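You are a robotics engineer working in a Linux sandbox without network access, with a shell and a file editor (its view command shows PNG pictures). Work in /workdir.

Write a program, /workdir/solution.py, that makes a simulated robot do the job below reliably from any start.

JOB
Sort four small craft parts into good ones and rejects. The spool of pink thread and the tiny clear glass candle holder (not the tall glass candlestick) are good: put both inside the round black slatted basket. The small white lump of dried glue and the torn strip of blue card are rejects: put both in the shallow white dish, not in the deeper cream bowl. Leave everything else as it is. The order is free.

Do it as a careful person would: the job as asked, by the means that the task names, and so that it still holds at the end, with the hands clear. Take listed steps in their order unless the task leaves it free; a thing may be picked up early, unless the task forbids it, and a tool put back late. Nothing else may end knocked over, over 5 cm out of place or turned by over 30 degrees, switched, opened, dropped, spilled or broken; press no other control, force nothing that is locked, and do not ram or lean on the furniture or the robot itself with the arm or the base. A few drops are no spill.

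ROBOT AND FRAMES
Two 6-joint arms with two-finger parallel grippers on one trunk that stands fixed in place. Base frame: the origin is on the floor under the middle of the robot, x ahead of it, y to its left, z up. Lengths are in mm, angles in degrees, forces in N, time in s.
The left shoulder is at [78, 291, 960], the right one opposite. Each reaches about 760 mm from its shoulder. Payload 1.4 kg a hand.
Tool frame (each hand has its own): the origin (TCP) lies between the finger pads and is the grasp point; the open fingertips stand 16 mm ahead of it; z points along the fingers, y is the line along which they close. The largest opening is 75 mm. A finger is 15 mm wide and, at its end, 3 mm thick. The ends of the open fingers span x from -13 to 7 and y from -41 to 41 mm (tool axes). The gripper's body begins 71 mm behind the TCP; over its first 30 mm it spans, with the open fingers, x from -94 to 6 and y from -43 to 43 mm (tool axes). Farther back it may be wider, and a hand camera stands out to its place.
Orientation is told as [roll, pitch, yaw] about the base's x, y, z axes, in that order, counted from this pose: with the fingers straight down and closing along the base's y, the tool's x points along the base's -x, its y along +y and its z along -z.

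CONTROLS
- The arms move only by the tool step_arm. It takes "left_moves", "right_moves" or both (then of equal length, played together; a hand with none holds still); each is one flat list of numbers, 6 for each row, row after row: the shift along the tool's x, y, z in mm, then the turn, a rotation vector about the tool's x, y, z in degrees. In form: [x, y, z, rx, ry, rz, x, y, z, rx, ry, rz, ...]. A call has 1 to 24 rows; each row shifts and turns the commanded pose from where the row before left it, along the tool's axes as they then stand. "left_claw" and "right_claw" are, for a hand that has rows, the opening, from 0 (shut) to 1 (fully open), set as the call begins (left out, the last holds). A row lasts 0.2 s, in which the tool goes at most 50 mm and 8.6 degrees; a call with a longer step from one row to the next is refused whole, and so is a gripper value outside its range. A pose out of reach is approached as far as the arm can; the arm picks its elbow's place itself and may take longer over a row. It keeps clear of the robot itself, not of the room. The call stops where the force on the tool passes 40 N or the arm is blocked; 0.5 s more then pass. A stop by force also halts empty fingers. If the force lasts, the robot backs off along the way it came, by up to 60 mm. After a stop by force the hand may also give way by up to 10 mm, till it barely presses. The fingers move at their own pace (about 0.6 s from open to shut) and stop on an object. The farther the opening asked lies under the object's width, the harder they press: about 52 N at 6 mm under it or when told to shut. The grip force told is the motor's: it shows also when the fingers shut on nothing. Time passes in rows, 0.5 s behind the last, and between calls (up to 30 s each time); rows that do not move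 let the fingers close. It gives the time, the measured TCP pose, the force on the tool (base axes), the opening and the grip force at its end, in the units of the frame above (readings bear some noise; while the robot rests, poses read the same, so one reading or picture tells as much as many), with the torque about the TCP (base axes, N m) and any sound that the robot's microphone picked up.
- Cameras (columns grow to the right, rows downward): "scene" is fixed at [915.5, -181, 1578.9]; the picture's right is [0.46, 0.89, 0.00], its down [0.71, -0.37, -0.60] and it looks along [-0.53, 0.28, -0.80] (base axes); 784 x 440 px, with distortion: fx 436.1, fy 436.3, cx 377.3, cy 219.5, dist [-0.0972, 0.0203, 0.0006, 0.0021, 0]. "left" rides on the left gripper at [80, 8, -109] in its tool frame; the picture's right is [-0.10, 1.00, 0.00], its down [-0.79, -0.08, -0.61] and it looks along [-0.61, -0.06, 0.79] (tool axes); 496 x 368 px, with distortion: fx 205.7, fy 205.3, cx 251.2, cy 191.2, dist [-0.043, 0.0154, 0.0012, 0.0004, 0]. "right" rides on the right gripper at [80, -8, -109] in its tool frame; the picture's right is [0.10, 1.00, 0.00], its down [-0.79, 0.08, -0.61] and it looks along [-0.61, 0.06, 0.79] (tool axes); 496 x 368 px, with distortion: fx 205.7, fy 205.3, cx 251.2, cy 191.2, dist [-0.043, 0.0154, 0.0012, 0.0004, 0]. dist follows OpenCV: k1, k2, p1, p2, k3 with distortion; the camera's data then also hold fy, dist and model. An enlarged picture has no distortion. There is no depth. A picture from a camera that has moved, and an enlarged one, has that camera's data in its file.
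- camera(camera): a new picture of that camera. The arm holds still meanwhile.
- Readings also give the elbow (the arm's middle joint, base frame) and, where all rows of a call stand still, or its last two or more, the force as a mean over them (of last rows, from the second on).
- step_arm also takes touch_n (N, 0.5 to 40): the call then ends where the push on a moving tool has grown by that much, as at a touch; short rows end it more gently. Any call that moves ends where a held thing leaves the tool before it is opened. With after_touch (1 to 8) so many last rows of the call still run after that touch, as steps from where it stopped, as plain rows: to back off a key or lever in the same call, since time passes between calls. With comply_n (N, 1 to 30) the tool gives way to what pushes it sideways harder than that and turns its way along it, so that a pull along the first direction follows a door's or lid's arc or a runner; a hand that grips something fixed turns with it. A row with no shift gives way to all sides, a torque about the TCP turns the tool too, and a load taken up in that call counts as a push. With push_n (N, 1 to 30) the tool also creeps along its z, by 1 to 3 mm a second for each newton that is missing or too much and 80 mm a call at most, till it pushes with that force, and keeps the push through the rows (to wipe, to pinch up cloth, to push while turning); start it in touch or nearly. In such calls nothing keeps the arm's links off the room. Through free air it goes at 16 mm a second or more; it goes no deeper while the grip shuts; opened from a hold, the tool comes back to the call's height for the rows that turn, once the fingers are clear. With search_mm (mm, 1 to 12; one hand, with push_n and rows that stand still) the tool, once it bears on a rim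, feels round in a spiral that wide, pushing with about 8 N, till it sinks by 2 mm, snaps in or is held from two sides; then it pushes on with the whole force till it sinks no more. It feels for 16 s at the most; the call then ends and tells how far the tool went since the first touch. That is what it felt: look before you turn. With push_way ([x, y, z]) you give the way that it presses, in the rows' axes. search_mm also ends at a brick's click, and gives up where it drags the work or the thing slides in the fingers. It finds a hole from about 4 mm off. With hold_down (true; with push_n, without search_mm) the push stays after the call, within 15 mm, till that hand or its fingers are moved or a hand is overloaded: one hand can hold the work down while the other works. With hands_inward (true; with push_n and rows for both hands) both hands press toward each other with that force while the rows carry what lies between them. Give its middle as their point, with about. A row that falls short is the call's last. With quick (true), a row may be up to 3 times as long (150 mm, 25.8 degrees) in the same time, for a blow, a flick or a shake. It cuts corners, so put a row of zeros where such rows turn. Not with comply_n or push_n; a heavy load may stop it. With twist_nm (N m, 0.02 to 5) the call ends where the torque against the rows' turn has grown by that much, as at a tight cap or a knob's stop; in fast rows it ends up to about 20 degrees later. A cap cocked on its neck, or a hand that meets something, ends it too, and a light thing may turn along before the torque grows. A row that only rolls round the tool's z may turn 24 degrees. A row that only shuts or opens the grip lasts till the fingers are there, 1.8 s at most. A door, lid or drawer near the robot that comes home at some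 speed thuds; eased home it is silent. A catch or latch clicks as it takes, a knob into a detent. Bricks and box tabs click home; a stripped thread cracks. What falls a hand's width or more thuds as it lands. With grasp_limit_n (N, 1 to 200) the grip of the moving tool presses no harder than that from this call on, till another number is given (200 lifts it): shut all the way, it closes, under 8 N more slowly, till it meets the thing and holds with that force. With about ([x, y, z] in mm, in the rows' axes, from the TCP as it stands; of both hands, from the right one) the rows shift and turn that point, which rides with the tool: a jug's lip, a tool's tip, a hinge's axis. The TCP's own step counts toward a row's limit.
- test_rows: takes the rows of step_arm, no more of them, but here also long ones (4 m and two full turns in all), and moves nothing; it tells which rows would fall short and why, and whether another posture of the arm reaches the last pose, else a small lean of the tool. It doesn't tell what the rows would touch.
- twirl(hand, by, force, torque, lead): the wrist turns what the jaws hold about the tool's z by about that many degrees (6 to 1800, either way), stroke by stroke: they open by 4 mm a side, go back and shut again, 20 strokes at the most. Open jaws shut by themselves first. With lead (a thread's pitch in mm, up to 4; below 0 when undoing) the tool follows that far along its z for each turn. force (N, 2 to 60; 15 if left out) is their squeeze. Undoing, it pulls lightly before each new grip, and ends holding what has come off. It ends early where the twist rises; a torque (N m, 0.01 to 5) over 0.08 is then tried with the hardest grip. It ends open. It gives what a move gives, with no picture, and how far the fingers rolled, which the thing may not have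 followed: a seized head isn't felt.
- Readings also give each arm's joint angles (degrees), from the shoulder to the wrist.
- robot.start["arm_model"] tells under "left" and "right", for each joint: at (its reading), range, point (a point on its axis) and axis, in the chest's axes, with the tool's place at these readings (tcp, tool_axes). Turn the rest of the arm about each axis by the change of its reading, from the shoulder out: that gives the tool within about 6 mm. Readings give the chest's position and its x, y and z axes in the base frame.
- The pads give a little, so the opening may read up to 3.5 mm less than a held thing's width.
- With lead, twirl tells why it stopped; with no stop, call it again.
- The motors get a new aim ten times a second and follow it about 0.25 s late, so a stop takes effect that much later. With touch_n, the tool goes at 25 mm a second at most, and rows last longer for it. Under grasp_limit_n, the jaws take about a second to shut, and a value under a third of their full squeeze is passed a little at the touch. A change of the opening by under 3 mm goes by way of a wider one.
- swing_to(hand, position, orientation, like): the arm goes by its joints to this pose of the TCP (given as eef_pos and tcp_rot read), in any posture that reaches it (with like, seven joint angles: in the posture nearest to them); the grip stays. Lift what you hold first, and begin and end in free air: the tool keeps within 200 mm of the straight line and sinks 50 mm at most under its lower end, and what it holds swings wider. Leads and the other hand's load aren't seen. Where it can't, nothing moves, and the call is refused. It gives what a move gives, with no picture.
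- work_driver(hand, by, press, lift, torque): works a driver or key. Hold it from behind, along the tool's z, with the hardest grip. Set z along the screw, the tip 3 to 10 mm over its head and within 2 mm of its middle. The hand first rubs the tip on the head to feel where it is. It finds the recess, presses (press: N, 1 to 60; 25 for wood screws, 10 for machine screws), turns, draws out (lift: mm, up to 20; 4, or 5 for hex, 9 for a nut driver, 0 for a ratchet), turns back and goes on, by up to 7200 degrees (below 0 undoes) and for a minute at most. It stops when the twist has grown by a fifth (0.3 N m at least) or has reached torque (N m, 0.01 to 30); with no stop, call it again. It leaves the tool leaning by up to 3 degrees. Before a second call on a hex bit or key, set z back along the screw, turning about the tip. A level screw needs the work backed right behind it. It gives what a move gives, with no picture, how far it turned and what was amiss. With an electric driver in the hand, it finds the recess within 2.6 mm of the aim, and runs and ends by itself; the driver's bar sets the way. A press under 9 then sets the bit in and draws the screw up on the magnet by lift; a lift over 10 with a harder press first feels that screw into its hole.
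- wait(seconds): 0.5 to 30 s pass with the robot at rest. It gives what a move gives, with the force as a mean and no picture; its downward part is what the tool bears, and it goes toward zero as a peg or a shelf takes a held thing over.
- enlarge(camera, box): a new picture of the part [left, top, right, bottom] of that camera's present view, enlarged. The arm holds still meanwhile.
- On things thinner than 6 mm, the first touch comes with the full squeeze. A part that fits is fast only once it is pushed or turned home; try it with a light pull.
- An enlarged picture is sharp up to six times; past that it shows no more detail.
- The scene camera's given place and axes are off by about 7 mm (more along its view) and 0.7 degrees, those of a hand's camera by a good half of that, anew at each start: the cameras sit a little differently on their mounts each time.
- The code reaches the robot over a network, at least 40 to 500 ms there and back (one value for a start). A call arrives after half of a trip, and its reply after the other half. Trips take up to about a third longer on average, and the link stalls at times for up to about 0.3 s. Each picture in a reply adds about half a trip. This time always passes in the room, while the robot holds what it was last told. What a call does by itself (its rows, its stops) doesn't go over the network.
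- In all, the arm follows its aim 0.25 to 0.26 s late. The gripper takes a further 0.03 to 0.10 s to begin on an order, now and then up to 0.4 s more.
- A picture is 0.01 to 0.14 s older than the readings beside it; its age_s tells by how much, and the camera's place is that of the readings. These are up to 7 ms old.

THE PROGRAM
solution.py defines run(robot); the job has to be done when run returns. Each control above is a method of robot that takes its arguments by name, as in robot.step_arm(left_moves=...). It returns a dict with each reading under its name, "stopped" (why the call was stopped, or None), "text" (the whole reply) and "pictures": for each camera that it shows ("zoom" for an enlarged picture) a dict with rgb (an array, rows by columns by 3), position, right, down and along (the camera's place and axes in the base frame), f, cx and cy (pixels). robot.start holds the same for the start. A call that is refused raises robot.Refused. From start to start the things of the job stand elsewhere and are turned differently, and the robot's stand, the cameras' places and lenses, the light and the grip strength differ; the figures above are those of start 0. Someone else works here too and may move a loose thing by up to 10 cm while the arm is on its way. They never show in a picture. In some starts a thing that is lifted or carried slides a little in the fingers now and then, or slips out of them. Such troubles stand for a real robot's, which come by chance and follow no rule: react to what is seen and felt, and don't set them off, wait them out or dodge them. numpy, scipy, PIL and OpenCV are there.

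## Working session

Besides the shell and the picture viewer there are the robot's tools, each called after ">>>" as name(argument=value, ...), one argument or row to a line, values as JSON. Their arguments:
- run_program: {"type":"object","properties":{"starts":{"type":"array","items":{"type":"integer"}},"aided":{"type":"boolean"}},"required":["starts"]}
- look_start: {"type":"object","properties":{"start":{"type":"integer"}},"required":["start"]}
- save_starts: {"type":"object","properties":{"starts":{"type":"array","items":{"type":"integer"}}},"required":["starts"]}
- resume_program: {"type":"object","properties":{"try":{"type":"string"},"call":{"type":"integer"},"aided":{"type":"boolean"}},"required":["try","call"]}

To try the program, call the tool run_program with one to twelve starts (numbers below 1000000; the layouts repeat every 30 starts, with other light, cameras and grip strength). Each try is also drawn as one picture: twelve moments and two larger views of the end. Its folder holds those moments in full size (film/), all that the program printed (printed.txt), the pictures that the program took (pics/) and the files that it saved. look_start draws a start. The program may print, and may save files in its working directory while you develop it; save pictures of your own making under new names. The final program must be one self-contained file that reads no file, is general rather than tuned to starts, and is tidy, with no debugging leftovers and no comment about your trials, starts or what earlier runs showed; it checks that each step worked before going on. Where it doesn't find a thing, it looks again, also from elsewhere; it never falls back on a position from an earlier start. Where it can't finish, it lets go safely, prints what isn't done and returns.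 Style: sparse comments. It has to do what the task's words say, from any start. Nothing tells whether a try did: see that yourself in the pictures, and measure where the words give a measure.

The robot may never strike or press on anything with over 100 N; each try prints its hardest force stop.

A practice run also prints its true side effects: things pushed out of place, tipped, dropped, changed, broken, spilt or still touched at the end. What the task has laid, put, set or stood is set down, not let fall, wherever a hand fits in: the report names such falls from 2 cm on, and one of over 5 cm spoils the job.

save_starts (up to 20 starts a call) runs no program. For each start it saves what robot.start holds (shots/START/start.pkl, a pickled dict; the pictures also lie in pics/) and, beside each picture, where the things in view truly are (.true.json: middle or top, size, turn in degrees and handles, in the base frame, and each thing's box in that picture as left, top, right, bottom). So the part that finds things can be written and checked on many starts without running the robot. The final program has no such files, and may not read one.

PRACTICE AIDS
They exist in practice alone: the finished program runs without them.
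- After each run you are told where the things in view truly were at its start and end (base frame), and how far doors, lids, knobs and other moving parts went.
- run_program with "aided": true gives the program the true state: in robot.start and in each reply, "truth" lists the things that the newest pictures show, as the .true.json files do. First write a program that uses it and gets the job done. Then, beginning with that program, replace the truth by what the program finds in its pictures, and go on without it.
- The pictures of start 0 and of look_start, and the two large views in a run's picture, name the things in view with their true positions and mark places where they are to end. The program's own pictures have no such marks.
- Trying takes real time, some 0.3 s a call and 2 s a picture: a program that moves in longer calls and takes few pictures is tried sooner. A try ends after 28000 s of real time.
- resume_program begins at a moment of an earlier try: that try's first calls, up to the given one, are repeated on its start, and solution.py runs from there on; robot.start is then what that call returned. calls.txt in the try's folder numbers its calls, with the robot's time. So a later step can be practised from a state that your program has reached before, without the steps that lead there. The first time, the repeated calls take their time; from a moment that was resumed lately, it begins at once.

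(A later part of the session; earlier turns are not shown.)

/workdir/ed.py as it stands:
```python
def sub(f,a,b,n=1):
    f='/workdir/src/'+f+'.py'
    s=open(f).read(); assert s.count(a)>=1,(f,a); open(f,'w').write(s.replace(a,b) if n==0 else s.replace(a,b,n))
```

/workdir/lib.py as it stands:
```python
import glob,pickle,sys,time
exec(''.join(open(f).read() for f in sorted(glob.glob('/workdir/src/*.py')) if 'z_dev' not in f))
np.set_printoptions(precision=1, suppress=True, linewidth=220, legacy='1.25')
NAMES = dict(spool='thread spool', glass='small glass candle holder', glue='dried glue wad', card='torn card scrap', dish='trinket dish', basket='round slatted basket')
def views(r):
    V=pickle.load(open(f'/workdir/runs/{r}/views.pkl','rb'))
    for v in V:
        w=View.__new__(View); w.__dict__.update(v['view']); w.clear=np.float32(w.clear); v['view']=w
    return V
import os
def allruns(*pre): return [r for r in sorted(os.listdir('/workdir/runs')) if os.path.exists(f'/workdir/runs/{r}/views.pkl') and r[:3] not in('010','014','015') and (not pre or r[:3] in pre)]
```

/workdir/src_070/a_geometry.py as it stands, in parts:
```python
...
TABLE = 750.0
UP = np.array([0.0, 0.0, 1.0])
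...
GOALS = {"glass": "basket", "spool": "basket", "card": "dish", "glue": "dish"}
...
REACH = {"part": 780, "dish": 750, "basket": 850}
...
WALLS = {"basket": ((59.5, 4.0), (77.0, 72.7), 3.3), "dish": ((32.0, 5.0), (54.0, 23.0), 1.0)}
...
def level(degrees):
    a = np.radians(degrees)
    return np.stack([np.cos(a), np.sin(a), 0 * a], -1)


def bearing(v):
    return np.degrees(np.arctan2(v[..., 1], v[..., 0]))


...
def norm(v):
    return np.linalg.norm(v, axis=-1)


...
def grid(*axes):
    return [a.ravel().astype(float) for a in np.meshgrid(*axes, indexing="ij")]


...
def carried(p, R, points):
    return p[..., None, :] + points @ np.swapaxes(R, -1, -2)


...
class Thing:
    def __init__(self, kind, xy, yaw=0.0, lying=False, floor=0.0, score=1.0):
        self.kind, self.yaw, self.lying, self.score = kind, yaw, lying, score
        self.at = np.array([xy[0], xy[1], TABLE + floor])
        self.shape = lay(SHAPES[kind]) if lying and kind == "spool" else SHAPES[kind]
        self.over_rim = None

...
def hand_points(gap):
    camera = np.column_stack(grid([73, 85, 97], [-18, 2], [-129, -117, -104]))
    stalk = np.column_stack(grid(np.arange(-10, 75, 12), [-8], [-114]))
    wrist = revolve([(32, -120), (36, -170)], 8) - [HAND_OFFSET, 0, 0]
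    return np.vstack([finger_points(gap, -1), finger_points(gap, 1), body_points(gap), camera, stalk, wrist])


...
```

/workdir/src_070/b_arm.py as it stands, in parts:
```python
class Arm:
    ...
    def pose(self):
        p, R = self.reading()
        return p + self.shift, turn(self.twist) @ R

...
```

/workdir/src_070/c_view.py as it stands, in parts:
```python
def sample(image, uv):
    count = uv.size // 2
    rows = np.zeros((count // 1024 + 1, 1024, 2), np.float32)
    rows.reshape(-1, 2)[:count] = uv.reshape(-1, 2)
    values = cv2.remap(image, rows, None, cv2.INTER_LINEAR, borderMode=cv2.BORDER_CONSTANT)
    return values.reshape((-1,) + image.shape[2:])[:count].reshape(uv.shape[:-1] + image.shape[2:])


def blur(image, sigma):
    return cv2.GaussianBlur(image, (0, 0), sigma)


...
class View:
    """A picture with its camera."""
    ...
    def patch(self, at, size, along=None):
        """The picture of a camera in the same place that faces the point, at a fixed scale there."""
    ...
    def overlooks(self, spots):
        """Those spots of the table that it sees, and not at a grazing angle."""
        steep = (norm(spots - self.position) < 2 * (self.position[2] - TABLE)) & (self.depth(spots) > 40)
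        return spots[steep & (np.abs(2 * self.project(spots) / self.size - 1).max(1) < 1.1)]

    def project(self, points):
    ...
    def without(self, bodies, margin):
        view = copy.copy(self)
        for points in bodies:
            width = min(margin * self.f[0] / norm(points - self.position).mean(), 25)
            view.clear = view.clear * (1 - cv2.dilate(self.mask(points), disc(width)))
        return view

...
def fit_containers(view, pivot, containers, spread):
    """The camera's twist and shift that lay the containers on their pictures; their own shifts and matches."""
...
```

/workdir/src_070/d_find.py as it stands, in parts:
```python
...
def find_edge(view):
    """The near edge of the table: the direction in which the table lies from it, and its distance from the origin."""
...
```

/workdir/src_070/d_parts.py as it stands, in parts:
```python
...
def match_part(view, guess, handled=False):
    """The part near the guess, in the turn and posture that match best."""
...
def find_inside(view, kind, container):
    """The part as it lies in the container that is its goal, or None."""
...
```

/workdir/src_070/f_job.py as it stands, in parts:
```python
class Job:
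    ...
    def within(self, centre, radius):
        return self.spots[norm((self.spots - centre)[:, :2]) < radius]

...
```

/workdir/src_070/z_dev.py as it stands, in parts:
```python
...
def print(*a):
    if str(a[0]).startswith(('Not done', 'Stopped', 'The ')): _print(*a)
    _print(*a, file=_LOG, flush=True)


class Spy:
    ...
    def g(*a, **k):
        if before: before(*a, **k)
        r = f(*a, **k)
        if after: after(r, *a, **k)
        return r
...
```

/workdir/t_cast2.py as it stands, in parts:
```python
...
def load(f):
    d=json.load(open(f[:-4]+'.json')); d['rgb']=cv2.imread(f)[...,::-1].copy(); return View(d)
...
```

View /workdir/o.png

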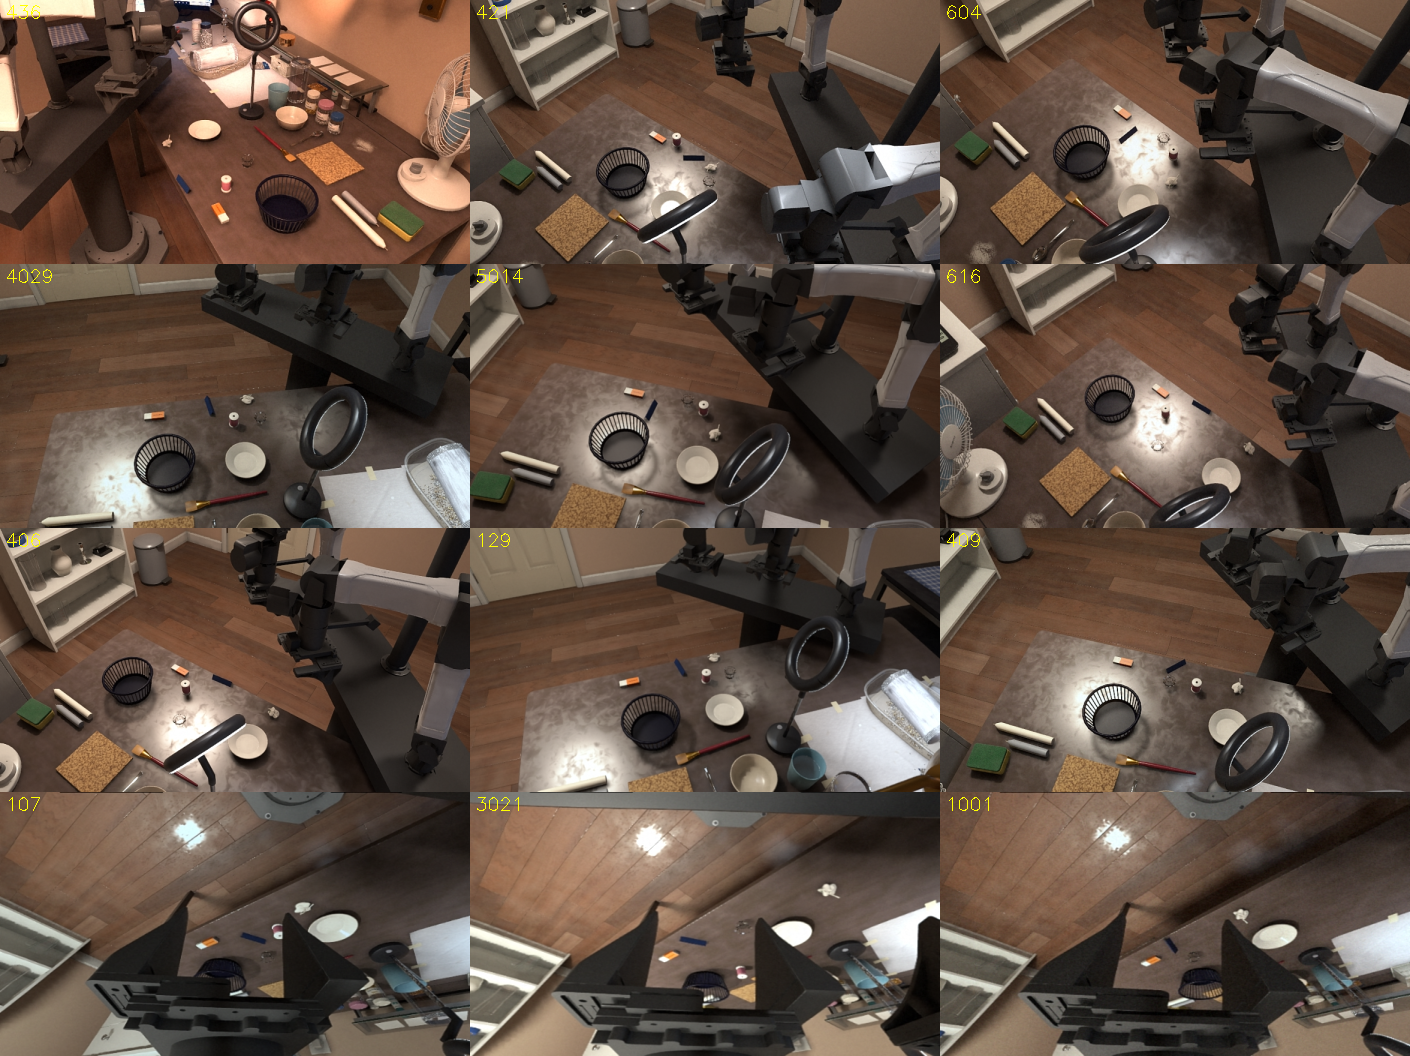

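```bash
cd /workdir && cat > t_cast3.py <<'E'
from t_cast2 import *
out=pickle.load(open('cast2.pkl','rb'))
def est(v,q):
    o,l=grid(np.arange(280,560,8),np.arange(-550,150,8))
    spots=v.overlooks(o[:,None]*level(45)+l[:,None]*level(135)+TABLE*UP)
    uv=v.project(spots);uv=uv[sample(v.clear,uv)>0.99]
    c=np.log(sample(blur(v.rgb.astype(np.float32),1),uv)+8)
    t=c-c[:,1:2]
    lo,hi=np.percentile(c[:,1],[15,45])
    d=t[(c[:,1]>=lo)&(c[:,1]<=hi)]
    return np.array([np.percentile(t[:,0],q),np.percentile(t[:,2],100-q),np.median(d[:,0]),np.median(d[:,2])])
for cam in ('scene','right'):
    V={s:load(v[2]+f'/pics/000_{cam}.png') for s,v in out.items()}
    for q in (50,70,80):
        A=np.array([est(v,q) for v in V.values()]);print(cam,q);print(np.percentile(A,[0,1,2,10,25,50,75,90,98,99,100],axis=0).T[:2 if q!=80 else 4])
        if q==70:
            m=np.median(A,0)
            for i in np.argsort(-np.hypot(*(A-m).T[:2]))[:8]: print(list(V)[i],A[i])
E
python3 t_cast3.py
```

```text
scene 50
[[ 0.09  0.11  0.12  0.19  0.22  0.24  0.26  0.27  0.29  0.3   0.42]
 [-0.23 -0.19 -0.18 -0.16 -0.15 -0.14 -0.12 -0.1  -0.08 -0.07 -0.06]]
scene 70
[[ 0.12  0.15  0.16  0.21  0.23  0.25  0.27  0.28  0.31  0.32  0.43]
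 [-0.24 -0.2  -0.2  -0.18 -0.16 -0.15 -0.14 -0.12 -0.09 -0.09 -0.08]]
436 [ 0.43 -0.24  0.42 -0.23]
421 [ 0.12 -0.09  0.14 -0.08]
616 [ 0.14 -0.09  0.15 -0.09]
4029 [ 0.14 -0.11  0.14 -0.09]
111 [ 0.15 -0.09  0.15 -0.07]
5014 [ 0.15 -0.1   0.16 -0.08]
129 [ 0.16 -0.09  0.15 -0.08]
604 [ 0.15 -0.11  0.14 -0.08]
scene 80
[[ 0.14  0.17  0.17  0.22  0.24  0.26  0.27  0.29  0.32  0.33  0.44]
 [-0.25 -0.22 -0.21 -0.19 -0.18 -0.16 -0.15 -0.13 -0.1  -0.1  -0.09]
 [ 0.09  0.14  0.15  0.21  0.23  0.25  0.26  0.28  0.31  0.32  0.42]
 [-0.23 -0.2  -0.19 -0.17 -0.16 -0.14 -0.13 -0.11 -0.08 -0.08 -0.05]]
right 50
[[ 0.13  0.18  0.2   0.23  0.24  0.26  0.27  0.29  0.31  0.33  0.49]
 [-0.29 -0.2  -0.2  -0.18 -0.17 -0.16 -0.15 -0.13 -0.12 -0.12 -0.08]]
right 70
[[ 0.14  0.18  0.21  0.24  0.25  0.27  0.28  0.3   0.32  0.34  0.5 ]
 [-0.31 -0.22 -0.22 -0.2  -0.19 -0.18 -0.16 -0.15 -0.14 -0.13 -0.1 ]]
5029 [ 0.5  -0.31  0.5  -0.29]
107 [ 0.14 -0.1   0.14 -0.09]
3021 [ 0.16 -0.12  0.16 -0.1 ]
1001 [ 0.17 -0.12  0.17 -0.1 ]
125 [ 0.37 -0.2   0.37 -0.19]
324 [ 0.34 -0.24  0.34 -0.24]
1004 [ 0.19 -0.14  0.18 -0.12]
1016 [ 0.32 -0.23  0.32 -0.22]
right 80
[[ 0.14  0.19  0.21  0.24  0.26  0.27  0.29  0.3   0.32  0.34  0.5 ]
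 [-0.33 -0.23 -0.23 -0.21 -0.2  -0.19 -0.18 -0.16 -0.15 -0.14 -0.11]
 [ 0.14  0.16  0.17  0.22  0.24  0.26  0.28  0.29  0.31  0.34  0.5 ]
 [-0.29 -0.21 -0.2  -0.19 -0.17 -0.16 -0.15 -0.14 -0.12 -0.12 -0.09]]
```

```bash
cd /workdir && python3 - <<'E'
from ed import sub
sub('c_view','''    def __init__(self, picture):
        self.rgb = np.asarray(picture["rgb"])
''','''    def __init__(self, picture, gains=1.0):
        self.rgb, self.gains = np.uint8(np.clip((np.asarray(picture["rgb"]) + 8.0) * gains - 7.5, 0, 255)), gains
''')
sub('c_view','view = View(picture)\n','view = View(picture, self.gains)\n')
sub('d_find','''def find_container(''','''def white_balance(view, spots):
    """Colour gains that bring these spots of the table within the tints in which the parts can be told."""
    uv = view.project(view.overlooks(spots))
    colours = np.log(sample(blur(view.rgb, 1), uv)[sample(view.clear, uv) > 0.99] + 8.0)
    if len(colours) < 200:
        return 1.0
    tint = np.median(colours - colours[:, 1:2], axis=0)
    return np.exp(np.clip(tint, *TINTS) - tint)


def find_container(''')
sub('a_geometry','''# Places for the hand camera''','''# Least and greatest log ratio of red, green and blue to green on the brown table.
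TINTS = ((0.14, 0, -0.18), (0.28, 0, -0.09))

# Places for the hand camera''')
sub('f_job','''        self.spots = spots + [*self.arm.base[:2], TABLE]
''','''        self.spots = spots + [*self.arm.base[:2], TABLE]
        table = self.within(self.arm.base, REACH["dish"])
        self.gains = {camera: white_balance(View(picture), table[table @ self.inward > self.edge + 30])
                      for camera, picture in robot.start["pictures"].items()}
''')
sub('f_job','''    def scene(self):
        view = View(self.robot.camera(camera="scene")["pictures"]["scene"])
        return view.without([carried(*self.arm.pose(), hand_points(self.arm.gap))], 5)
''','''    def picture(self, camera):
        return View(self.robot.camera(camera=camera)["pictures"][camera], self.gains[camera])

    def scene(self):
        return self.picture("scene").without([carried(*self.arm.pose(), hand_points(self.arm.gap))], 5)
''')
sub('f_job','view = View(self.robot.camera(camera="right")["pictures"]["right"])','view = self.picture("right")')
E
cat > t_cast4.py <<'E'
from t_cast2 import *
out=pickle.load(open('cast2.pkl','rb'))
o,l=grid(np.arange(0, 900, 4), np.arange(-150, 900, 4))
spots=np.column_stack([o,l,0*o]);spots=spots[(norm(spots) > 250) & (np.abs(bearing(spots) - 35) < 45)&(norm(spots)<750)]
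st=pickle.load(open('shots/600/start.pkl','rb'));base=np.array(st["chest position"])+[*st["arm_model"]["right"]["point"][0][:2],0];print(base)
spots=spots+[*base[:2],TABLE]
G={}
for s,v in out.items():
    sc=load(v[2]+'/pics/000_scene.png');i,e=find_edge(sc)
    G[s]=[white_balance(load(v[2]+f'/pics/000_{c}.png'),spots[spots@i>e+30])*np.ones(3) for c in ('scene','right','left')]
for k in (0,1):
    A=np.array([np.log(g[k]) for g in G.values()]);print(np.percentile(A,[0,1,2,10,25,50,75,90,98,99,100],axis=0).T)
    for i in np.argsort(-norm(A))[:8]: print(list(G)[i],A[i])
pickle.dump(G,open('gains.pkl','wb'))
E
python3 t_cast4.py; cat runs/071_start5029/dev.txt | head -60
```

```text
[  60.1 -300.   959.9]
[[-0.14 -0.03 -0.02  0.    0.    0.    0.    0.    0.01  0.02  0.04]
 [ 0.    0.    0.    0.    0.    0.    0.    0.    0.    0.    0.  ]
 [-0.02 -0.01 -0.01  0.    0.    0.    0.    0.    0.    0.01  0.05]]
436 [-0.14  0.    0.05]
361 [-0.05  0.    0.01]
409 [0.04 0.   0.  ]
477 [-0.03  0.    0.01]
4029 [0.03 0.   0.  ]
423 [-0.03  0.    0.01]
421 [ 0.03  0.   -0.01]
111 [ 0.02  0.   -0.01]
[[-0.21 -0.05 -0.03 -0.01  0.    0.    0.    0.    0.    0.    0.01]
 [ 0.    0.    0.    0.    0.    0.    0.    0.    0.    0.    0.  ]
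 [-0.01  0.    0.    0.    0.    0.    0.    0.    0.02  0.03  0.11]]
5029 [-0.21  0.    0.11]
125 [-0.08  0.    0.  ]
324 [-0.05  0.    0.05]
2021 [-0.05  0.    0.  ]
1016 [-0.03  0.    0.04]
5 [-0.03  0.    0.  ]
1011 [-0.03  0.    0.  ]
4024 [-0.03  0.    0.  ]
SURVEY ['glass', 'spool', 'card', 'glue']
  sight glass 0.96 at [553. -16.] yaw 0 err [0.7 0.7]
  sight glass 0.94 at [553. -16.] yaw 0 err [0.2 1.2]
  sight spool 0.86 at [495.  35.] yaw 0 err [3.8 0.9]
  sight card 0.82 at [505. -63.] yaw 2 err [2.3 1.8] eyaw 0
  sight card 0.82 at [505. -63.] yaw 2 err [2.3 1.7] eyaw 0
  sight glue 1.18 at [388.  95.] yaw 88 err [4.8 1.3] eyaw 1
  sight glass 0.95 at [553. -16.] yaw 0 err [0.7 1.3]
  sight glass 0.93 at [553. -16.] yaw 0 err [0.2 1.2]
  sight spool 0.86 at [495.  35.] yaw 0 err [3.8 0.9]
  sight card 0.82 at [505. -63.] yaw 2 err [2.3 1.8] eyaw 0
  sight card 0.82 at [505. -63.] yaw 2 err [2.3 1.7] eyaw 0
  sight glue 1.16 at [389.  96.] yaw 88 err [5.8 1.5] eyaw 1
OVER [565.7  59.8 750. ]
  look #9 ['basket', 'dish'] twist [-2.1  3.1 -1.8] shift [-2.6 -6.1 -9. ] mounts 0
PICK glass 22.9 glass 0.96 at [553. -16.] yaw 0 err [1.1 0.5]
  plan tilt 45 yaw 0 roll 0 gap 56 r 568 skew 29
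  look #11 ['basket', 'dish'] twist [-1.3  3.5 -0.8] shift [ -3.4  -8.9 -12.1] mounts 1
! lost none (close 0.00)
  ! failed #15 tips 125.3 cmd [ 1.4  1.4 10. ] F [-1.1  0.2 -2.1] gap 75.0 0.1 obj(tool) [ 81.   -0.7 100.3] z 764.0 tilt 0
! not inside glass none
SURVEY ['glass']
  sight glass 0.97 at [553. -16.] yaw 0 err [0.7 0.7]
  sight glass 0.95 at [554. -16.] yaw 0 err [1. 1.]
  sight glass 0.97 at [553. -16.] yaw 0 err [0.4 1.1]
OVER [518.8  21.3 750. ]
  look #28 ['basket', 'dish'] twist [-1.3  2.4 -2. ] shift [-3.9 -6.2 -9.9] mounts 1
OVER [ 601. -155.  750.]
  look #30 ['basket', 'dish'] twist [ 0.3  2.6 -1.3] shift [-5.2 -3.7 -8.2] mounts 2
OVER [ 465.8 -191.2  750. ]
  look #32 ['basket', 'dish'] twist [ 0.2  2.8 -1.4] shift [-4.9 -1.6 -7.7] mounts 3
OVER [395.5 -47.1 750. ]
  look #34 ['basket', 'dish'] twist [-1.9  2.3 -2.1] shift [-3.6 -2.  -8. ] mounts 4
OVER [276.4  60.1 750. ]
  look #36 ['basket', 'dish'] twist [-3.5  1.8 -2.7] shift [-0.3 -2.6 -8.9] mounts 5
OVER [381.3 158.8 750. ]
  look #38 ['basket', 'dish'] twist [-3.7  1.9 -2.4] shift [ -0.8  -4.2 -10. ] mounts 6
OVER [657.7  45.1 750. ]
  look #40 ['basket', 'dish'] twist [-1.8  3.5 -1.3] shift [-3.7 -7.5 -7.1] mounts 7
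OVER [ 744.8 -154.4  750. ]
  look #42 ['basket'] twist [ 0.1  3.1 -0.3] shift [-5.  -6.5 -6.8] mounts 8
PICK spool 72.1 spool 0.86 at [495.  35.] yaw 0 err [3.6 1. ]
  plan tilt 45 yaw 0 roll 0 gap 54 r 549 skew 37
  look #44 ['basket', 'dish'] twist [-2.   3.3 -1.4] shift [ -1.4  -9.2 -12.4] mounts 9
  spot spool 0.74 at [490.  37.] yaw 0 err [-1.7  2.7] (close 0.74)
  plan tilt 45 yaw 0 roll 0 gap 54 r 545 skew 38
  look #48 ['basket', 'dish'] twist [-2.   3.1 -1.7] shift [ -1.  -10.  -13.3] mounts 9
  spot spool 0.72 at [488.  36.] yaw 0 err [-3.1  2.1] (close 0.72)
  plan tilt 45 yaw 0 roll 0 gap 54 r 544 skew 38
  shut    #52 tips 27.2 cmd [-1.7  0.3 -5.2] F [-2.1 -2.   1.4] gap 27.0 14.7 obj(tool) [12.3 -4.  18. ] z 772.0 tilt 0
  margin 85
  picked  #54 tips 71.6 cmd [-1.3  0.6  5.5] F [ 2.3  3.5 -2.5] gap 27.0 14.7 obj(tool) [12.8 -2.2 19.5] z 815.0 tilt 1
  fall 23 [-16.2  16.6 -14.2  12.1  20.9]
  look #56 ['basket'] twist [-1.1  3.6 -1.3] shift [  1.7  -5.8 -16.9] mounts 9
  fall 22 [-17.7  15.7  -9.5   9.6  20.3]
    steer #58 miss [ -0.2  -0.4 -12.9] z 143 cmd [ 1.8 -2.7 10.4] F [1.3 1.2 0.4] room 58.6
    steer #59 miss [ 2.1 -0.7 16.4] z 123 cmd [-0.3 -2.1 -5.9] F [-10.7  -5.8   0.6] room 66.9
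    steer #60 miss [ 1.  -0.6 -0.5] z 123 cmd [-1.2 -1.5 -5.4] F [0.8 0.5 0. ] room 53.1
    steer #62 miss [-0.8 -0.8  3.3] z 95 cmd [-0.4 -0.8 -8.6] F [-10.3  -4.7   1.3] room 32.3
    steer #63 miss [ 1.   0.4 -3.7] z 82 cmd [-1.4 -1.2 -4.9] F [-12.1  -7.3   1.2] room 16.6
```

```bash
cd /workdir && cat > t_cast5.py <<'E'
from lib import *
G=pickle.load(open('gains.pkl','rb'))
def bal(v,g):
    w=copy.copy(v);w.rgb=np.uint8(np.clip((v.rgb+8.0)*g-7.5,0,255));return w
ims=[]
for v in views('071_start5029'):
    if v['view'].position[2]>1200: continue
    k=v['args'][0];w=bal(v['view'],G[5029][1])
    if v['tag']=='close':
        t=v['truth'][NAMES[k]];g=Thing(k,np.array(t['centre'])+v['offset']+[3,-3,0])
        a,b=match_part(v['view'],g),match_part(w,g)
        print(v['call'],k,'%.2f %.2f'%(a.score,b.score),(b.at-t['centre']-v['offset'])[:2])
        if len(ims)<8: ims+=[cv2.resize(x.rgb[...,::-1],(330,245)) for x in (v['view'],w)]
    if v['tag']=='inside':
        c=Thing(GOALS[k],v['things'][GOALS[k]][0]);print(v['call'],'inside',k,find_inside(v['view'],k,c),find_inside(w,k,c))
cv2.imwrite('o.png',np.vstack([np.hstack(ims[i:i+4]) for i in (0,4)]))
E
python3 t_cast5.py
```

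```text
12 glass 0.00 0.96 [-2.5  0.4]
45 spool 0.74 0.79 [-2.6  1.8]
49 spool 0.72 0.75 [-4.   1.3]
79 card 0.46 0.74 [-5.2  1.3]
83 card 0.39 0.69 [-4.9  0.7]
116 glue 0.56 1.10 [-2.9  5.4]
120 glue 0.62 1.15 [-3.8  6.1]
```

View /workdir/o.png

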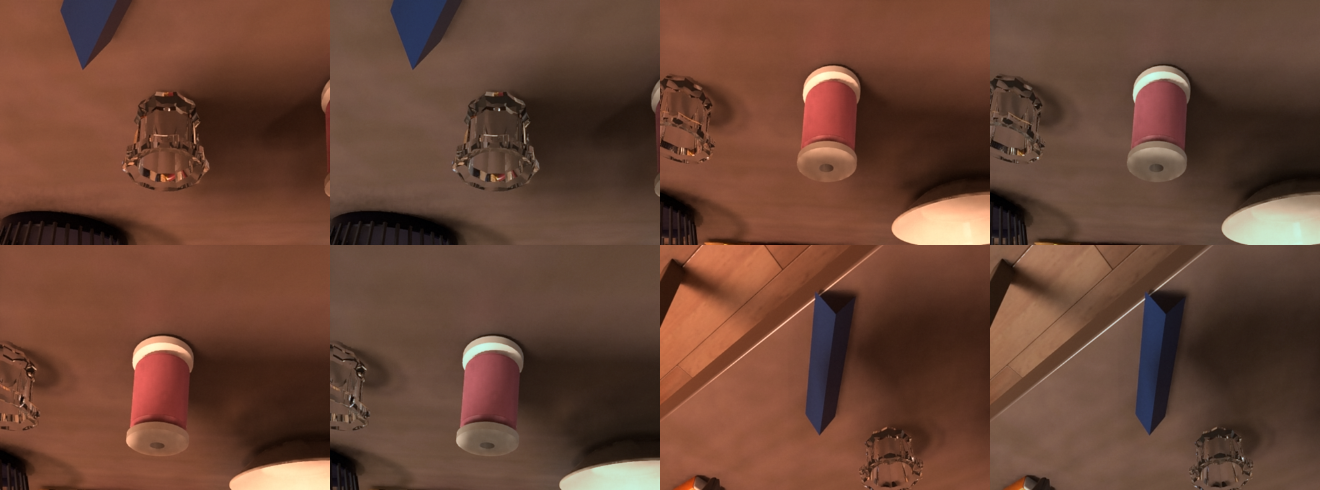

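```bash
cd /workdir && python3 - <<'E'
from ed import sub
sub('c_view','''        self.rgb, self.gains = np.uint8(np.clip((np.asarray(picture["rgb"]) + 8.0) * gains - 7.5, 0, 255)), gains
''','''        raw, self.gains = np.asarray(picture["rgb"]), gains
        balanced = np.clip((raw + 8.0) * gains - 7.5, 0, 255)
        self.rgb = np.uint8(np.where(raw == 255, balanced.max(-1, keepdims=True), balanced))
''')
E
cat > t_hide.py <<'E'
from t_cast2 import *
import multiprocessing as mp
o,l=grid(np.arange(0, 900, 4), np.arange(-150, 900, 4))
spots=np.column_stack([o,l,0*o]);spots=spots[(norm(spots) > 250) & (np.abs(bearing(spots) - 35) < 45)]
def job(d):
    f=sorted(glob.glob(d+'/pics/*_scene.png'))
    v=load(f[-1]);res={}
    for k in WALLS:
        S=spots[norm(spots)<REACH[k]]+[60,-300,TABLE]
        c=find_container(v,k,S)
        res[k]=(0,None) if c is None else (fit_containers(v,c.at,[c],[0.01]*6+[5,5])[3][0],c.at)
    return d,f[-1],res
if __name__=='__main__':
    cv2.setNumThreads(1)
    D={}
    for d in sorted(glob.glob('runs/*_start*')):
        if d[5:8]>='024' and len(glob.glob(d+'/pics/*_scene.png'))>8: D[int(d.split('start')[1])]=d
    for d in glob.glob('shots/*'): D.setdefault(int(d[6:]),d)
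    R=mp.Pool(2).map(job,list(D.values()))
    pickle.dump(R,open('hide.pkl','wb'))
    for k in WALLS:
        m=np.array([r[2][k][0] for r in R]);print(k,len(m),np.percentile(m,[0,1,2,5,10,25,50,75]))
        print([(R[i][0][5:],round(m[i],2)) for i in np.argsort(m)[:24]])
E
time python3 t_hide.py
```

```text
basket 253 [0.   0.77 0.83 0.87 0.9  0.93 0.97 0.99]
[('071_start5020', 0.0), ('/101', 0.71), ('065_start340', 0.76), ('036_start1023', 0.78), ('/31', 0.82), ('058_start5010', 0.83), ('/36', 0.85), ('050_start4027', 0.86), ('066_start345', 0.86), ('036_start1017', 0.86), ('/127', 0.87), ('068_start365', 0.87), ('034_start427', 0.87), ('034_start443', 0.87), ('024_start241', 0.88), ('030_start1007', 0.88), ('/121', 0.88), ('046_start3028', 0.88), ('/6', 0.88), ('029_start306', 0.88), ('050_start4023', 0.89), ('/118', 0.89), ('/27', 0.89), ('067_start353', 0.89)]
dish 253 [0.   0.   0.   0.92 1.   1.   1.   1.  ]
[('034_start442', 0.0), ('035_start421', 0.0), ('036_start1012', 0.0), ('058_start5018', 0.0), ('/19', 0.0), ('/604', 0.0), ('/409', 0.0), ('/616', 0.81), ('070_start5028', 0.87), ('058_start5013', 0.87), ('050_start4020', 0.89), ('036_start1022', 0.89), ('058_start5016', 0.91), ('058_start5011', 0.93), ('/23', 0.94), ('067_start346', 0.95), ('050_start4031', 0.96), ('036_start1023', 0.96), ('/119', 0.96), ('036_start1020', 0.97), ('058_start5010', 0.97), ('028_start312', 0.99), ('041_start458', 0.99), ('024_start228', 1.0)]
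real	2m1.992s
user	3m46.031s
sys	0m12.598s
```

```bash
cd /workdir && cat > t_hide2.py <<'E'
from t_cast2 import *
R=pickle.load(open('hide.pkl','rb'));ims=[]
for k,n in (('basket',12),('dish',18)):
    m=np.array([r[2][k][0] for r in R])
    for i in np.argsort(m)[:n]:
        d,f,res=R[i];v=load(f);at=res[k][1]
        if at is None: at=np.array([520,130,750.]) if k=='dish' else np.array([650,-60,750.])
        p=v.patch(at+20*UP,260).rgb[...,::-1];p=cv2.resize(p,(220,220),interpolation=cv2.INTER_AREA).copy()
        cv2.putText(p,'%s %.2f'%(d[-5:],m[i]),(3,14),0,0.5,(0,255,255),1);ims.append(p)
cv2.imwrite('o.png',np.vstack([np.hstack(ims[i:i+6]) for i in range(0,30,6)]))
E
python3 t_hide2.py; cat runs/071_start5020/dev.txt | grep -v steer | cut -c1-170 | head -120
```

```text
SURVEY ['glass', 'spool', 'card', 'glue']
  sight spool 0.84 at [478.  22.] yaw 0 err [-0.5 -1.3]
  sight card 0.80 at [493. -66.] yaw 154 err [-1.9  3.5] eyaw -2
  sight card 0.81 at [493. -67.] yaw 152 err [-1.8  3.1] eyaw -4
  sight glass 0.58 at [316.  68.] yaw 0 err [-124.9  -27.3]
  sight glass 0.90 at [440.  97.] yaw 0 err [-1.3  1.9]
  sight glass 0.87 at [440.  97.] yaw 0 err [-1.4  2. ]
  sight spool 0.68 at [478.  25.] yaw 0 err [-1.3  2.2]
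  sight spool 0.84 at [478.  22.] yaw 0 err [-0.5 -1.3]
  sight card 0.80 at [494. -67.] yaw 154 err [-1.2  3.1] eyaw -2
  sight card 0.81 at [493. -67.] yaw 152 err [-2.   3.2] eyaw -4
  sight glass 0.66 at [315.  68.] yaw 0 err [-125.6  -27.4]
  sight glass 0.90 at [440.  97.] yaw 0 err [-1.3  1.9]
  sight glass 0.87 at [439.  97.] yaw 0 err [-1.9  1.9]
  sight spool 0.68 at [477.  25.] yaw 0 err [-1.5  2.3]
SURVEY []
OVER [518.8  21.1 750. ]
! follow #14 hand ['basket 1.23 at [639.  -9.] yaw 0 err [ 6.9 10.2]', 'dish 0.97 at [505. 153.] yaw 0 err [0. 0.]']
  look #14 ['dish'] twist [ 1.1 -1.6  0.5] shift [7.3 8.5 4.2] mounts 1
  sight glue 0.72 at [327.  48.] yaw 255 err [ 7.7 -3.3] eyaw 1
OVER [523.3  36.9 750. ]
  look #16 ['basket', 'dish'] twist [ 0.7 -2.5  0.1] shift [2.9 8.4 5.5] mounts 2
PICK glass 31.4 glass 0.90 at [440.  97.] yaw 0 err [-0.3  2. ]
  plan tilt 35 yaw 0 roll 0 gap 56 r 549 skew 46
  look #18 ['basket', 'dish'] twist [ 1.3 -1.7  0. ] shift [-6.6  0.   4.9] mounts 3
  spot glass 0.71 at [444.  95.] yaw 0 err [-1.5 -4.2] (close 0.71)
  plan tilt 35 yaw 0 roll 0 gap 56 r 550 skew 45
  look #22 ['basket', 'dish'] twist [ 1.3 -1.8 -0. ] shift [-7.5  0.2  4.7] mounts 3
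  spot glass 0.74 at [440.  96.] yaw 0 err [-5.  -3.2] (close 0.74)
  plan tilt 35 yaw 0 roll 0 gap 56 r 549 skew 46
  shut    #26 tips 4.0 cmd [-1.9 -1.4 -6. ] F [-2.  -1.2  1.7] gap 29.9 17.0 obj(tool) [-3.2 -0.3 11. ] z 764.0 tilt 0
  margin 156
  picked  #28 tips 45.5 cmd [1.6 1.8 8.5] F [ 3.9  4.1 -0.9] gap 29.9 16.2 obj(tool) [-2.9  0.1 11.2] z 805.0 tilt 1
  fall 3 [ 27.4   3.4 -16.5  14.9   0. ]
  look #30 ['basket'] twist [ 2.7 -2.  -0.1] shift [-3.7  7.5  9.5] mounts 3
  fall 2 [ 27.5   1.8 -22.7  14.6   0. ]
  lowered #40 tips 11.8 cmd [ 1.3  1.3 -5.4] F [-8.4 -4.9  2.5] gap 29.9 16.9 obj(tool) [ 3.4 -4.6  6.5] z 772.0 tilt 15
  settled #40 tips 11.8 cmd [ 1.3  1.3 -5.4] F [-8.4 -4.9  2.5] gap 29.9 16.9 obj(tool) [ 3.4 -4.6  6.5] z 772.0 tilt 15
  MOVED small glass candle holder [664.0, -10.0, 772.0] [665.0, -10.0, 768.0] call 41
  inside glass glass 1.00 at [632. -32.] yaw 0 err [-25.4 -28.3]
PICK spool 84.4 spool 0.84 at [478.  22.] yaw 0 err [ 1.  -3.1]
  plan tilt 34 yaw 0 roll 0 gap 54 r 527 skew 37
  look #51 ['basket', 'dish'] twist [ 1.6 -2.  -2.1] shift [-5.8  5.1  6.4] mounts 4
  spot spool 0.78 at [478.  26.] yaw 0 err [-0.5  0.3] (close 0.78)
  plan tilt 35 yaw 0 roll 0 gap 54 r 529 skew 37
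  look #55 ['basket', 'dish'] twist [ 1.7 -2.2 -2. ] shift [-6.7  4.2  6. ] mounts 4
  spot spool 0.72 at [477.  24.] yaw 0 err [-0.9 -1.1] (close 0.72)
  plan tilt 35 yaw 0 roll 0 gap 54 r 528 skew 37
  shut    #59 tips 17.0 cmd [-1.3 -3.8 -7.8] F [-0.3 -0.1  0.5] gap 26.0 15.9 obj(tool) [ 6.6 -1.9 10.3] z 772.0 tilt 0
  margin 131
  picked  #61 tips 59.5 cmd [ 1.4 -0.2  7.4] F [ 3.5  1.8 -1.8] gap 26.0 15.7 obj(tool) [ 7.  -2.2 10.7] z 814.0 tilt 1
  fall 2 [21.5 18.9 14.5 11.7  0. ]
  look #63 ['basket', 'dish'] twist [ 1.4 -1.  -1.1] shift [-7.6  4.8  8.5] mounts 4
  fall 2 [20.1 20.6 16.5 10.4  0. ]
  MOVED small glass candle holder [665.0, -10.0, 768.0] [670.0, -8.0, 768.0] call 70
  ! heldup [48, 25, 12, 0] #71 tips 50.7 cmd [0. 0. 0.] F [0.5 1.2 3.4] gap 26.0 15.9 obj(tool) [12.3 -2.1  6.3] z 804.0 tilt 9
  ! notlowered #71 tips 50.7 cmd [0. 0. 0.] F [0.5 1.2 3.4] gap 26.0 15.9 obj(tool) [12.3 -2.1  6.3] z 804.0 tilt 9
  MOVED small glass candle holder [670.0, -8.0, 769.0] [662.0, -14.0, 768.0] call 72
  fall 2 [31.1 -1.9  0.3 12.2  0. ]
  look #74 ['basket'] twist [ 2.1 -1.4 -1. ] shift [-7.8  4.5  8.5] mounts 4
  fall 2 [30.2 -4.3  1.2 12.8  0. ]
  MOVED small glass candle holder [662.0, -14.0, 768.0] [666.0, -13.0, 768.0] call 83
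  ! heldup [48, 25, 12, 0] #84 tips 52.1 cmd [0. 0. 0.] F [5.8 3.3 2.2] gap 26.0 15.6 obj(tool) [12.7 -4.   5.6] z 804.0 tilt 6
  ! notlowered #84 tips 52.1 cmd [0. 0. 0.] F [5.8 3.3 2.2] gap 26.0 15.6 obj(tool) [12.7 -4.   5.6] z 804.0 tilt 6
  MOVED small glass candle holder [666.0, -13.0, 768.0] [661.0, -15.0, 768.0] call 85
  fall 2 [11.8 16.5 24.3 10.6  0. ]
  look #87 ['basket', 'dish'] twist [ 1.1 -0.9 -1.2] shift [-6.8  3.4  7.9] mounts 4
  fall 2 [11.7 18.2 26.8 10.   0. ]
  MOVED small glass candle holder [661.0, -15.0, 768.0] [667.0, -13.0, 768.0] call 96
  ! heldup [48, 25, 12, 0] #99 tips 46.2 cmd [0. 0. 0.] F [-6.7 -3.5  8.6] gap 26.0 15.6 obj(tool) [11.9 -1.7  2.6] z 803.0 tilt 7
  ! notlowered #99 tips 46.2 cmd [0. 0. 0.] F [-6.7 -3.5  8.6] gap 26.0 15.6 obj(tool) [11.9 -1.7  2.6] z 803.0 tilt 7
  fall 2 [ 25.9 -23.4 -28.7  14.3   0. ]
  look #102 ['basket'] twist [ 2.3 -2.2 -1.2] shift [-5.4  1.3  8.2] mounts 4
  fall 2 [ 24.5 -25.2 -32.5  15.4   0. ]
  MOVED small glass candle holder [666.0, -12.0, 768.0] [672.0, -9.0, 768.0] call 110
  MOVED round slatted basket [638.0, -22.0, 788.0] [643.0, -22.0, 788.0] call 113
  STOP call 113 stopped in row 4 (right hand): the arm was blocked; the commanded pose is now the measured one
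  ! heldup [48, 25, 12, 0] #113 tips 48.5 cmd [0. 0. 0.] F [7.  3.1 0.9] gap 26.0 14.7 obj(tool) [16.6 -1.6  1.4] z 802.0 tilt 11
  ! notlowered #113 tips 48.5 cmd [0. 0. 0.] F [7.  3.1 0.9] gap 26.0 14.7 obj(tool) [16.6 -1.6  1.4] z 802.0 tilt 11
  fall 2 [34.6  7.2 -0.  15.5  0. ]
  look #116 ['basket'] twist [ 2.1 -1.4 -1.6] shift [-7.8  1.4  8.6] mounts 4
  fall 2 [34.5  7.1  0.1 15.4  0. ]
  NUDGE round slatted basket [2. 2. 0.] yaw 0.0 tilt 0 call 128
  MOVED small glass candle holder [678.0, -6.0, 768.0] [682.0, -2.0, 768.0] call 128
  STOP call 128 stopped in row 3 (right hand): the arm was blocked; the commanded pose is now the measured one
  ! heldup [48, 25, 12, 0] #128 tips 54.3 cmd [0. 0. 0.] F [7.  2.3 0.1] gap 26.0 15.6 obj(tool) [16.5 -0.4  1.9] z 804.0 tilt 3
  ! notlowered #128 tips 54.3 cmd [0. 0. 0.] F [7.  2.3 0.1] gap 26.0 15.6 obj(tool) [16.5 -0.4  1.9] z 804.0 tilt 3
  fall 16 [-15.6  23.3 -37.2   7.4  15. ]
  look #131 ['basket'] twist [ 2.1 -2.8 -1.7] shift [-8.1  1.4  7.6] mounts 4
  fall 17 [-14.1  24.  -35.5   9.2  15.2]
  lowered #142 tips 35.8 cmd [4.5 2.8 9.8] F [ 7.9  4.6 -2.5] gap 25.8 14.9 obj(tool) [17.8 -1.1  7.7] z 786.0 tilt 15
  settled #143 tips 27.9 cmd [4.9 4.6 6.8] F [-1.3 -0.7  0.7] gap 25.8 14.5 obj(tool) [16.6  0.9  6.5] z 780.0 tilt 15
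  MOVED thread spool [613.0, -2.0, 780.0] [607.0, 3.0, 775.0] call 144
  NUDGE round slatted basket [-2.  1.  0.] yaw 0.0 tilt 0 call 144
  inside spool spool 0.23 at [642.  27.] yaw 0 err [43.9 20.8]
PICK card 237.9 card 0.81 at [493. -67.] yaw 152 err [0.4 3.4] eyaw -4
  plan tilt 13 yaw -21 roll -57 gap 42 r 491 skew 0
  look #154 ['basket'] twist [ 1.7 -3.1 -2.2] shift [-5.3  3.6  6.1] mounts 4
  spot card 0.90 at [490. -72.] yaw 156 err [-2.8 -1.5] eyaw 0 (close 0.90)
  plan tilt 14 yaw -20 roll -52 gap 42 r 486 skew 0
  look #158 ['basket'] twist [ 1.3 -3.9 -1.7] shift [-5.4  4.3  4.6] mounts 4
  spot card 0.78 at [490. -72.] yaw 156 err [-2.7 -1.5] eyaw 0 (close 0.78)
  plan tilt 14 yaw -20 roll -52 gap 42 r 486 skew 0
  landed  #164 tips 1.8 cmd [  2.5  -0.5 -14.3] F [-8.8 -3.8  5.8] gap 42.0 0.1 obj(tool) [-0.3  0.5 11.8] z 759.0 tilt 0
  shut    #166 tips 2.2 cmd [  0.3   0.1 -14.5] F [-2.2  0.1  2.9] gap 16.7 6.7 obj(tool) [ 1.4  3.8 11.3] z 759.0 tilt 4
  shut    #167 tips 2.1 cmd [  0.2  -0.2 -14.4] F [0. 0. 4.] gap 16.7 6.5 obj(tool) [ 1.4  3.4 11.2] z 759.0 tilt 4
  margin 72
  picked  #169 tips 43.7 cmd [7.3 3.7 8.2] F [ 0.8 -1.3 -2.1] gap 16.2 5.1 obj(tool) [ 1.   2.7 13.1] z 799.0 tilt 10
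  fall 12 [ 2.2  9.7 -0.9 14.2  0. ]
  look #171 ['basket', 'dish'] twist [ 2.  -1.2 -2.5] shift [-3.3  2.3  5.2] mounts 4
  fall 11 [ 2.3  9.4 -0.  12.7  0. ]
  NUDGE trinket dish [-1.  0.  0.] yaw 0.0 tilt 0 call 178
  lowered #179 tips 20.0 cmd [ 2.9  1.6 -4.7] F [-1.6 -2.1  1.9] gap 16.2 3.9 obj(tool) [5.7 2.5 9.3] z 776.0 tilt 16
  settled #179 tips 20.0 cmd [ 2.9  1.6 -4.7] F [-1.6 -2.1  1.9] gap 16.2 3.9 obj(tool) [5.7 2.5 9.3] z 776.0 tilt 16
  MOVED torn card scrap [502.0, 160.0, 776.0] [505.0, 159.0, 771.0] call 180
  inside card card 0.92 at [501. 159.] yaw 42 err [ 4.6 -3.2] eyaw -5
PICK glue 301.7 glue 0.72 at [327.  48.] yaw 255 err [10.1 -3.8] eyaw 1
  plan tilt 18 yaw 7 roll 22 gap 64 r 438 skew 0
  look #190 ['dish'] twist [ 0.9 -1.2 -2.1] shift [-3.   3.4  5.9] mounts 5
  spot glue 0.93 at [317.  54.] yaw 255 err [1.  2.1] eyaw 1 (close 0.93)
```

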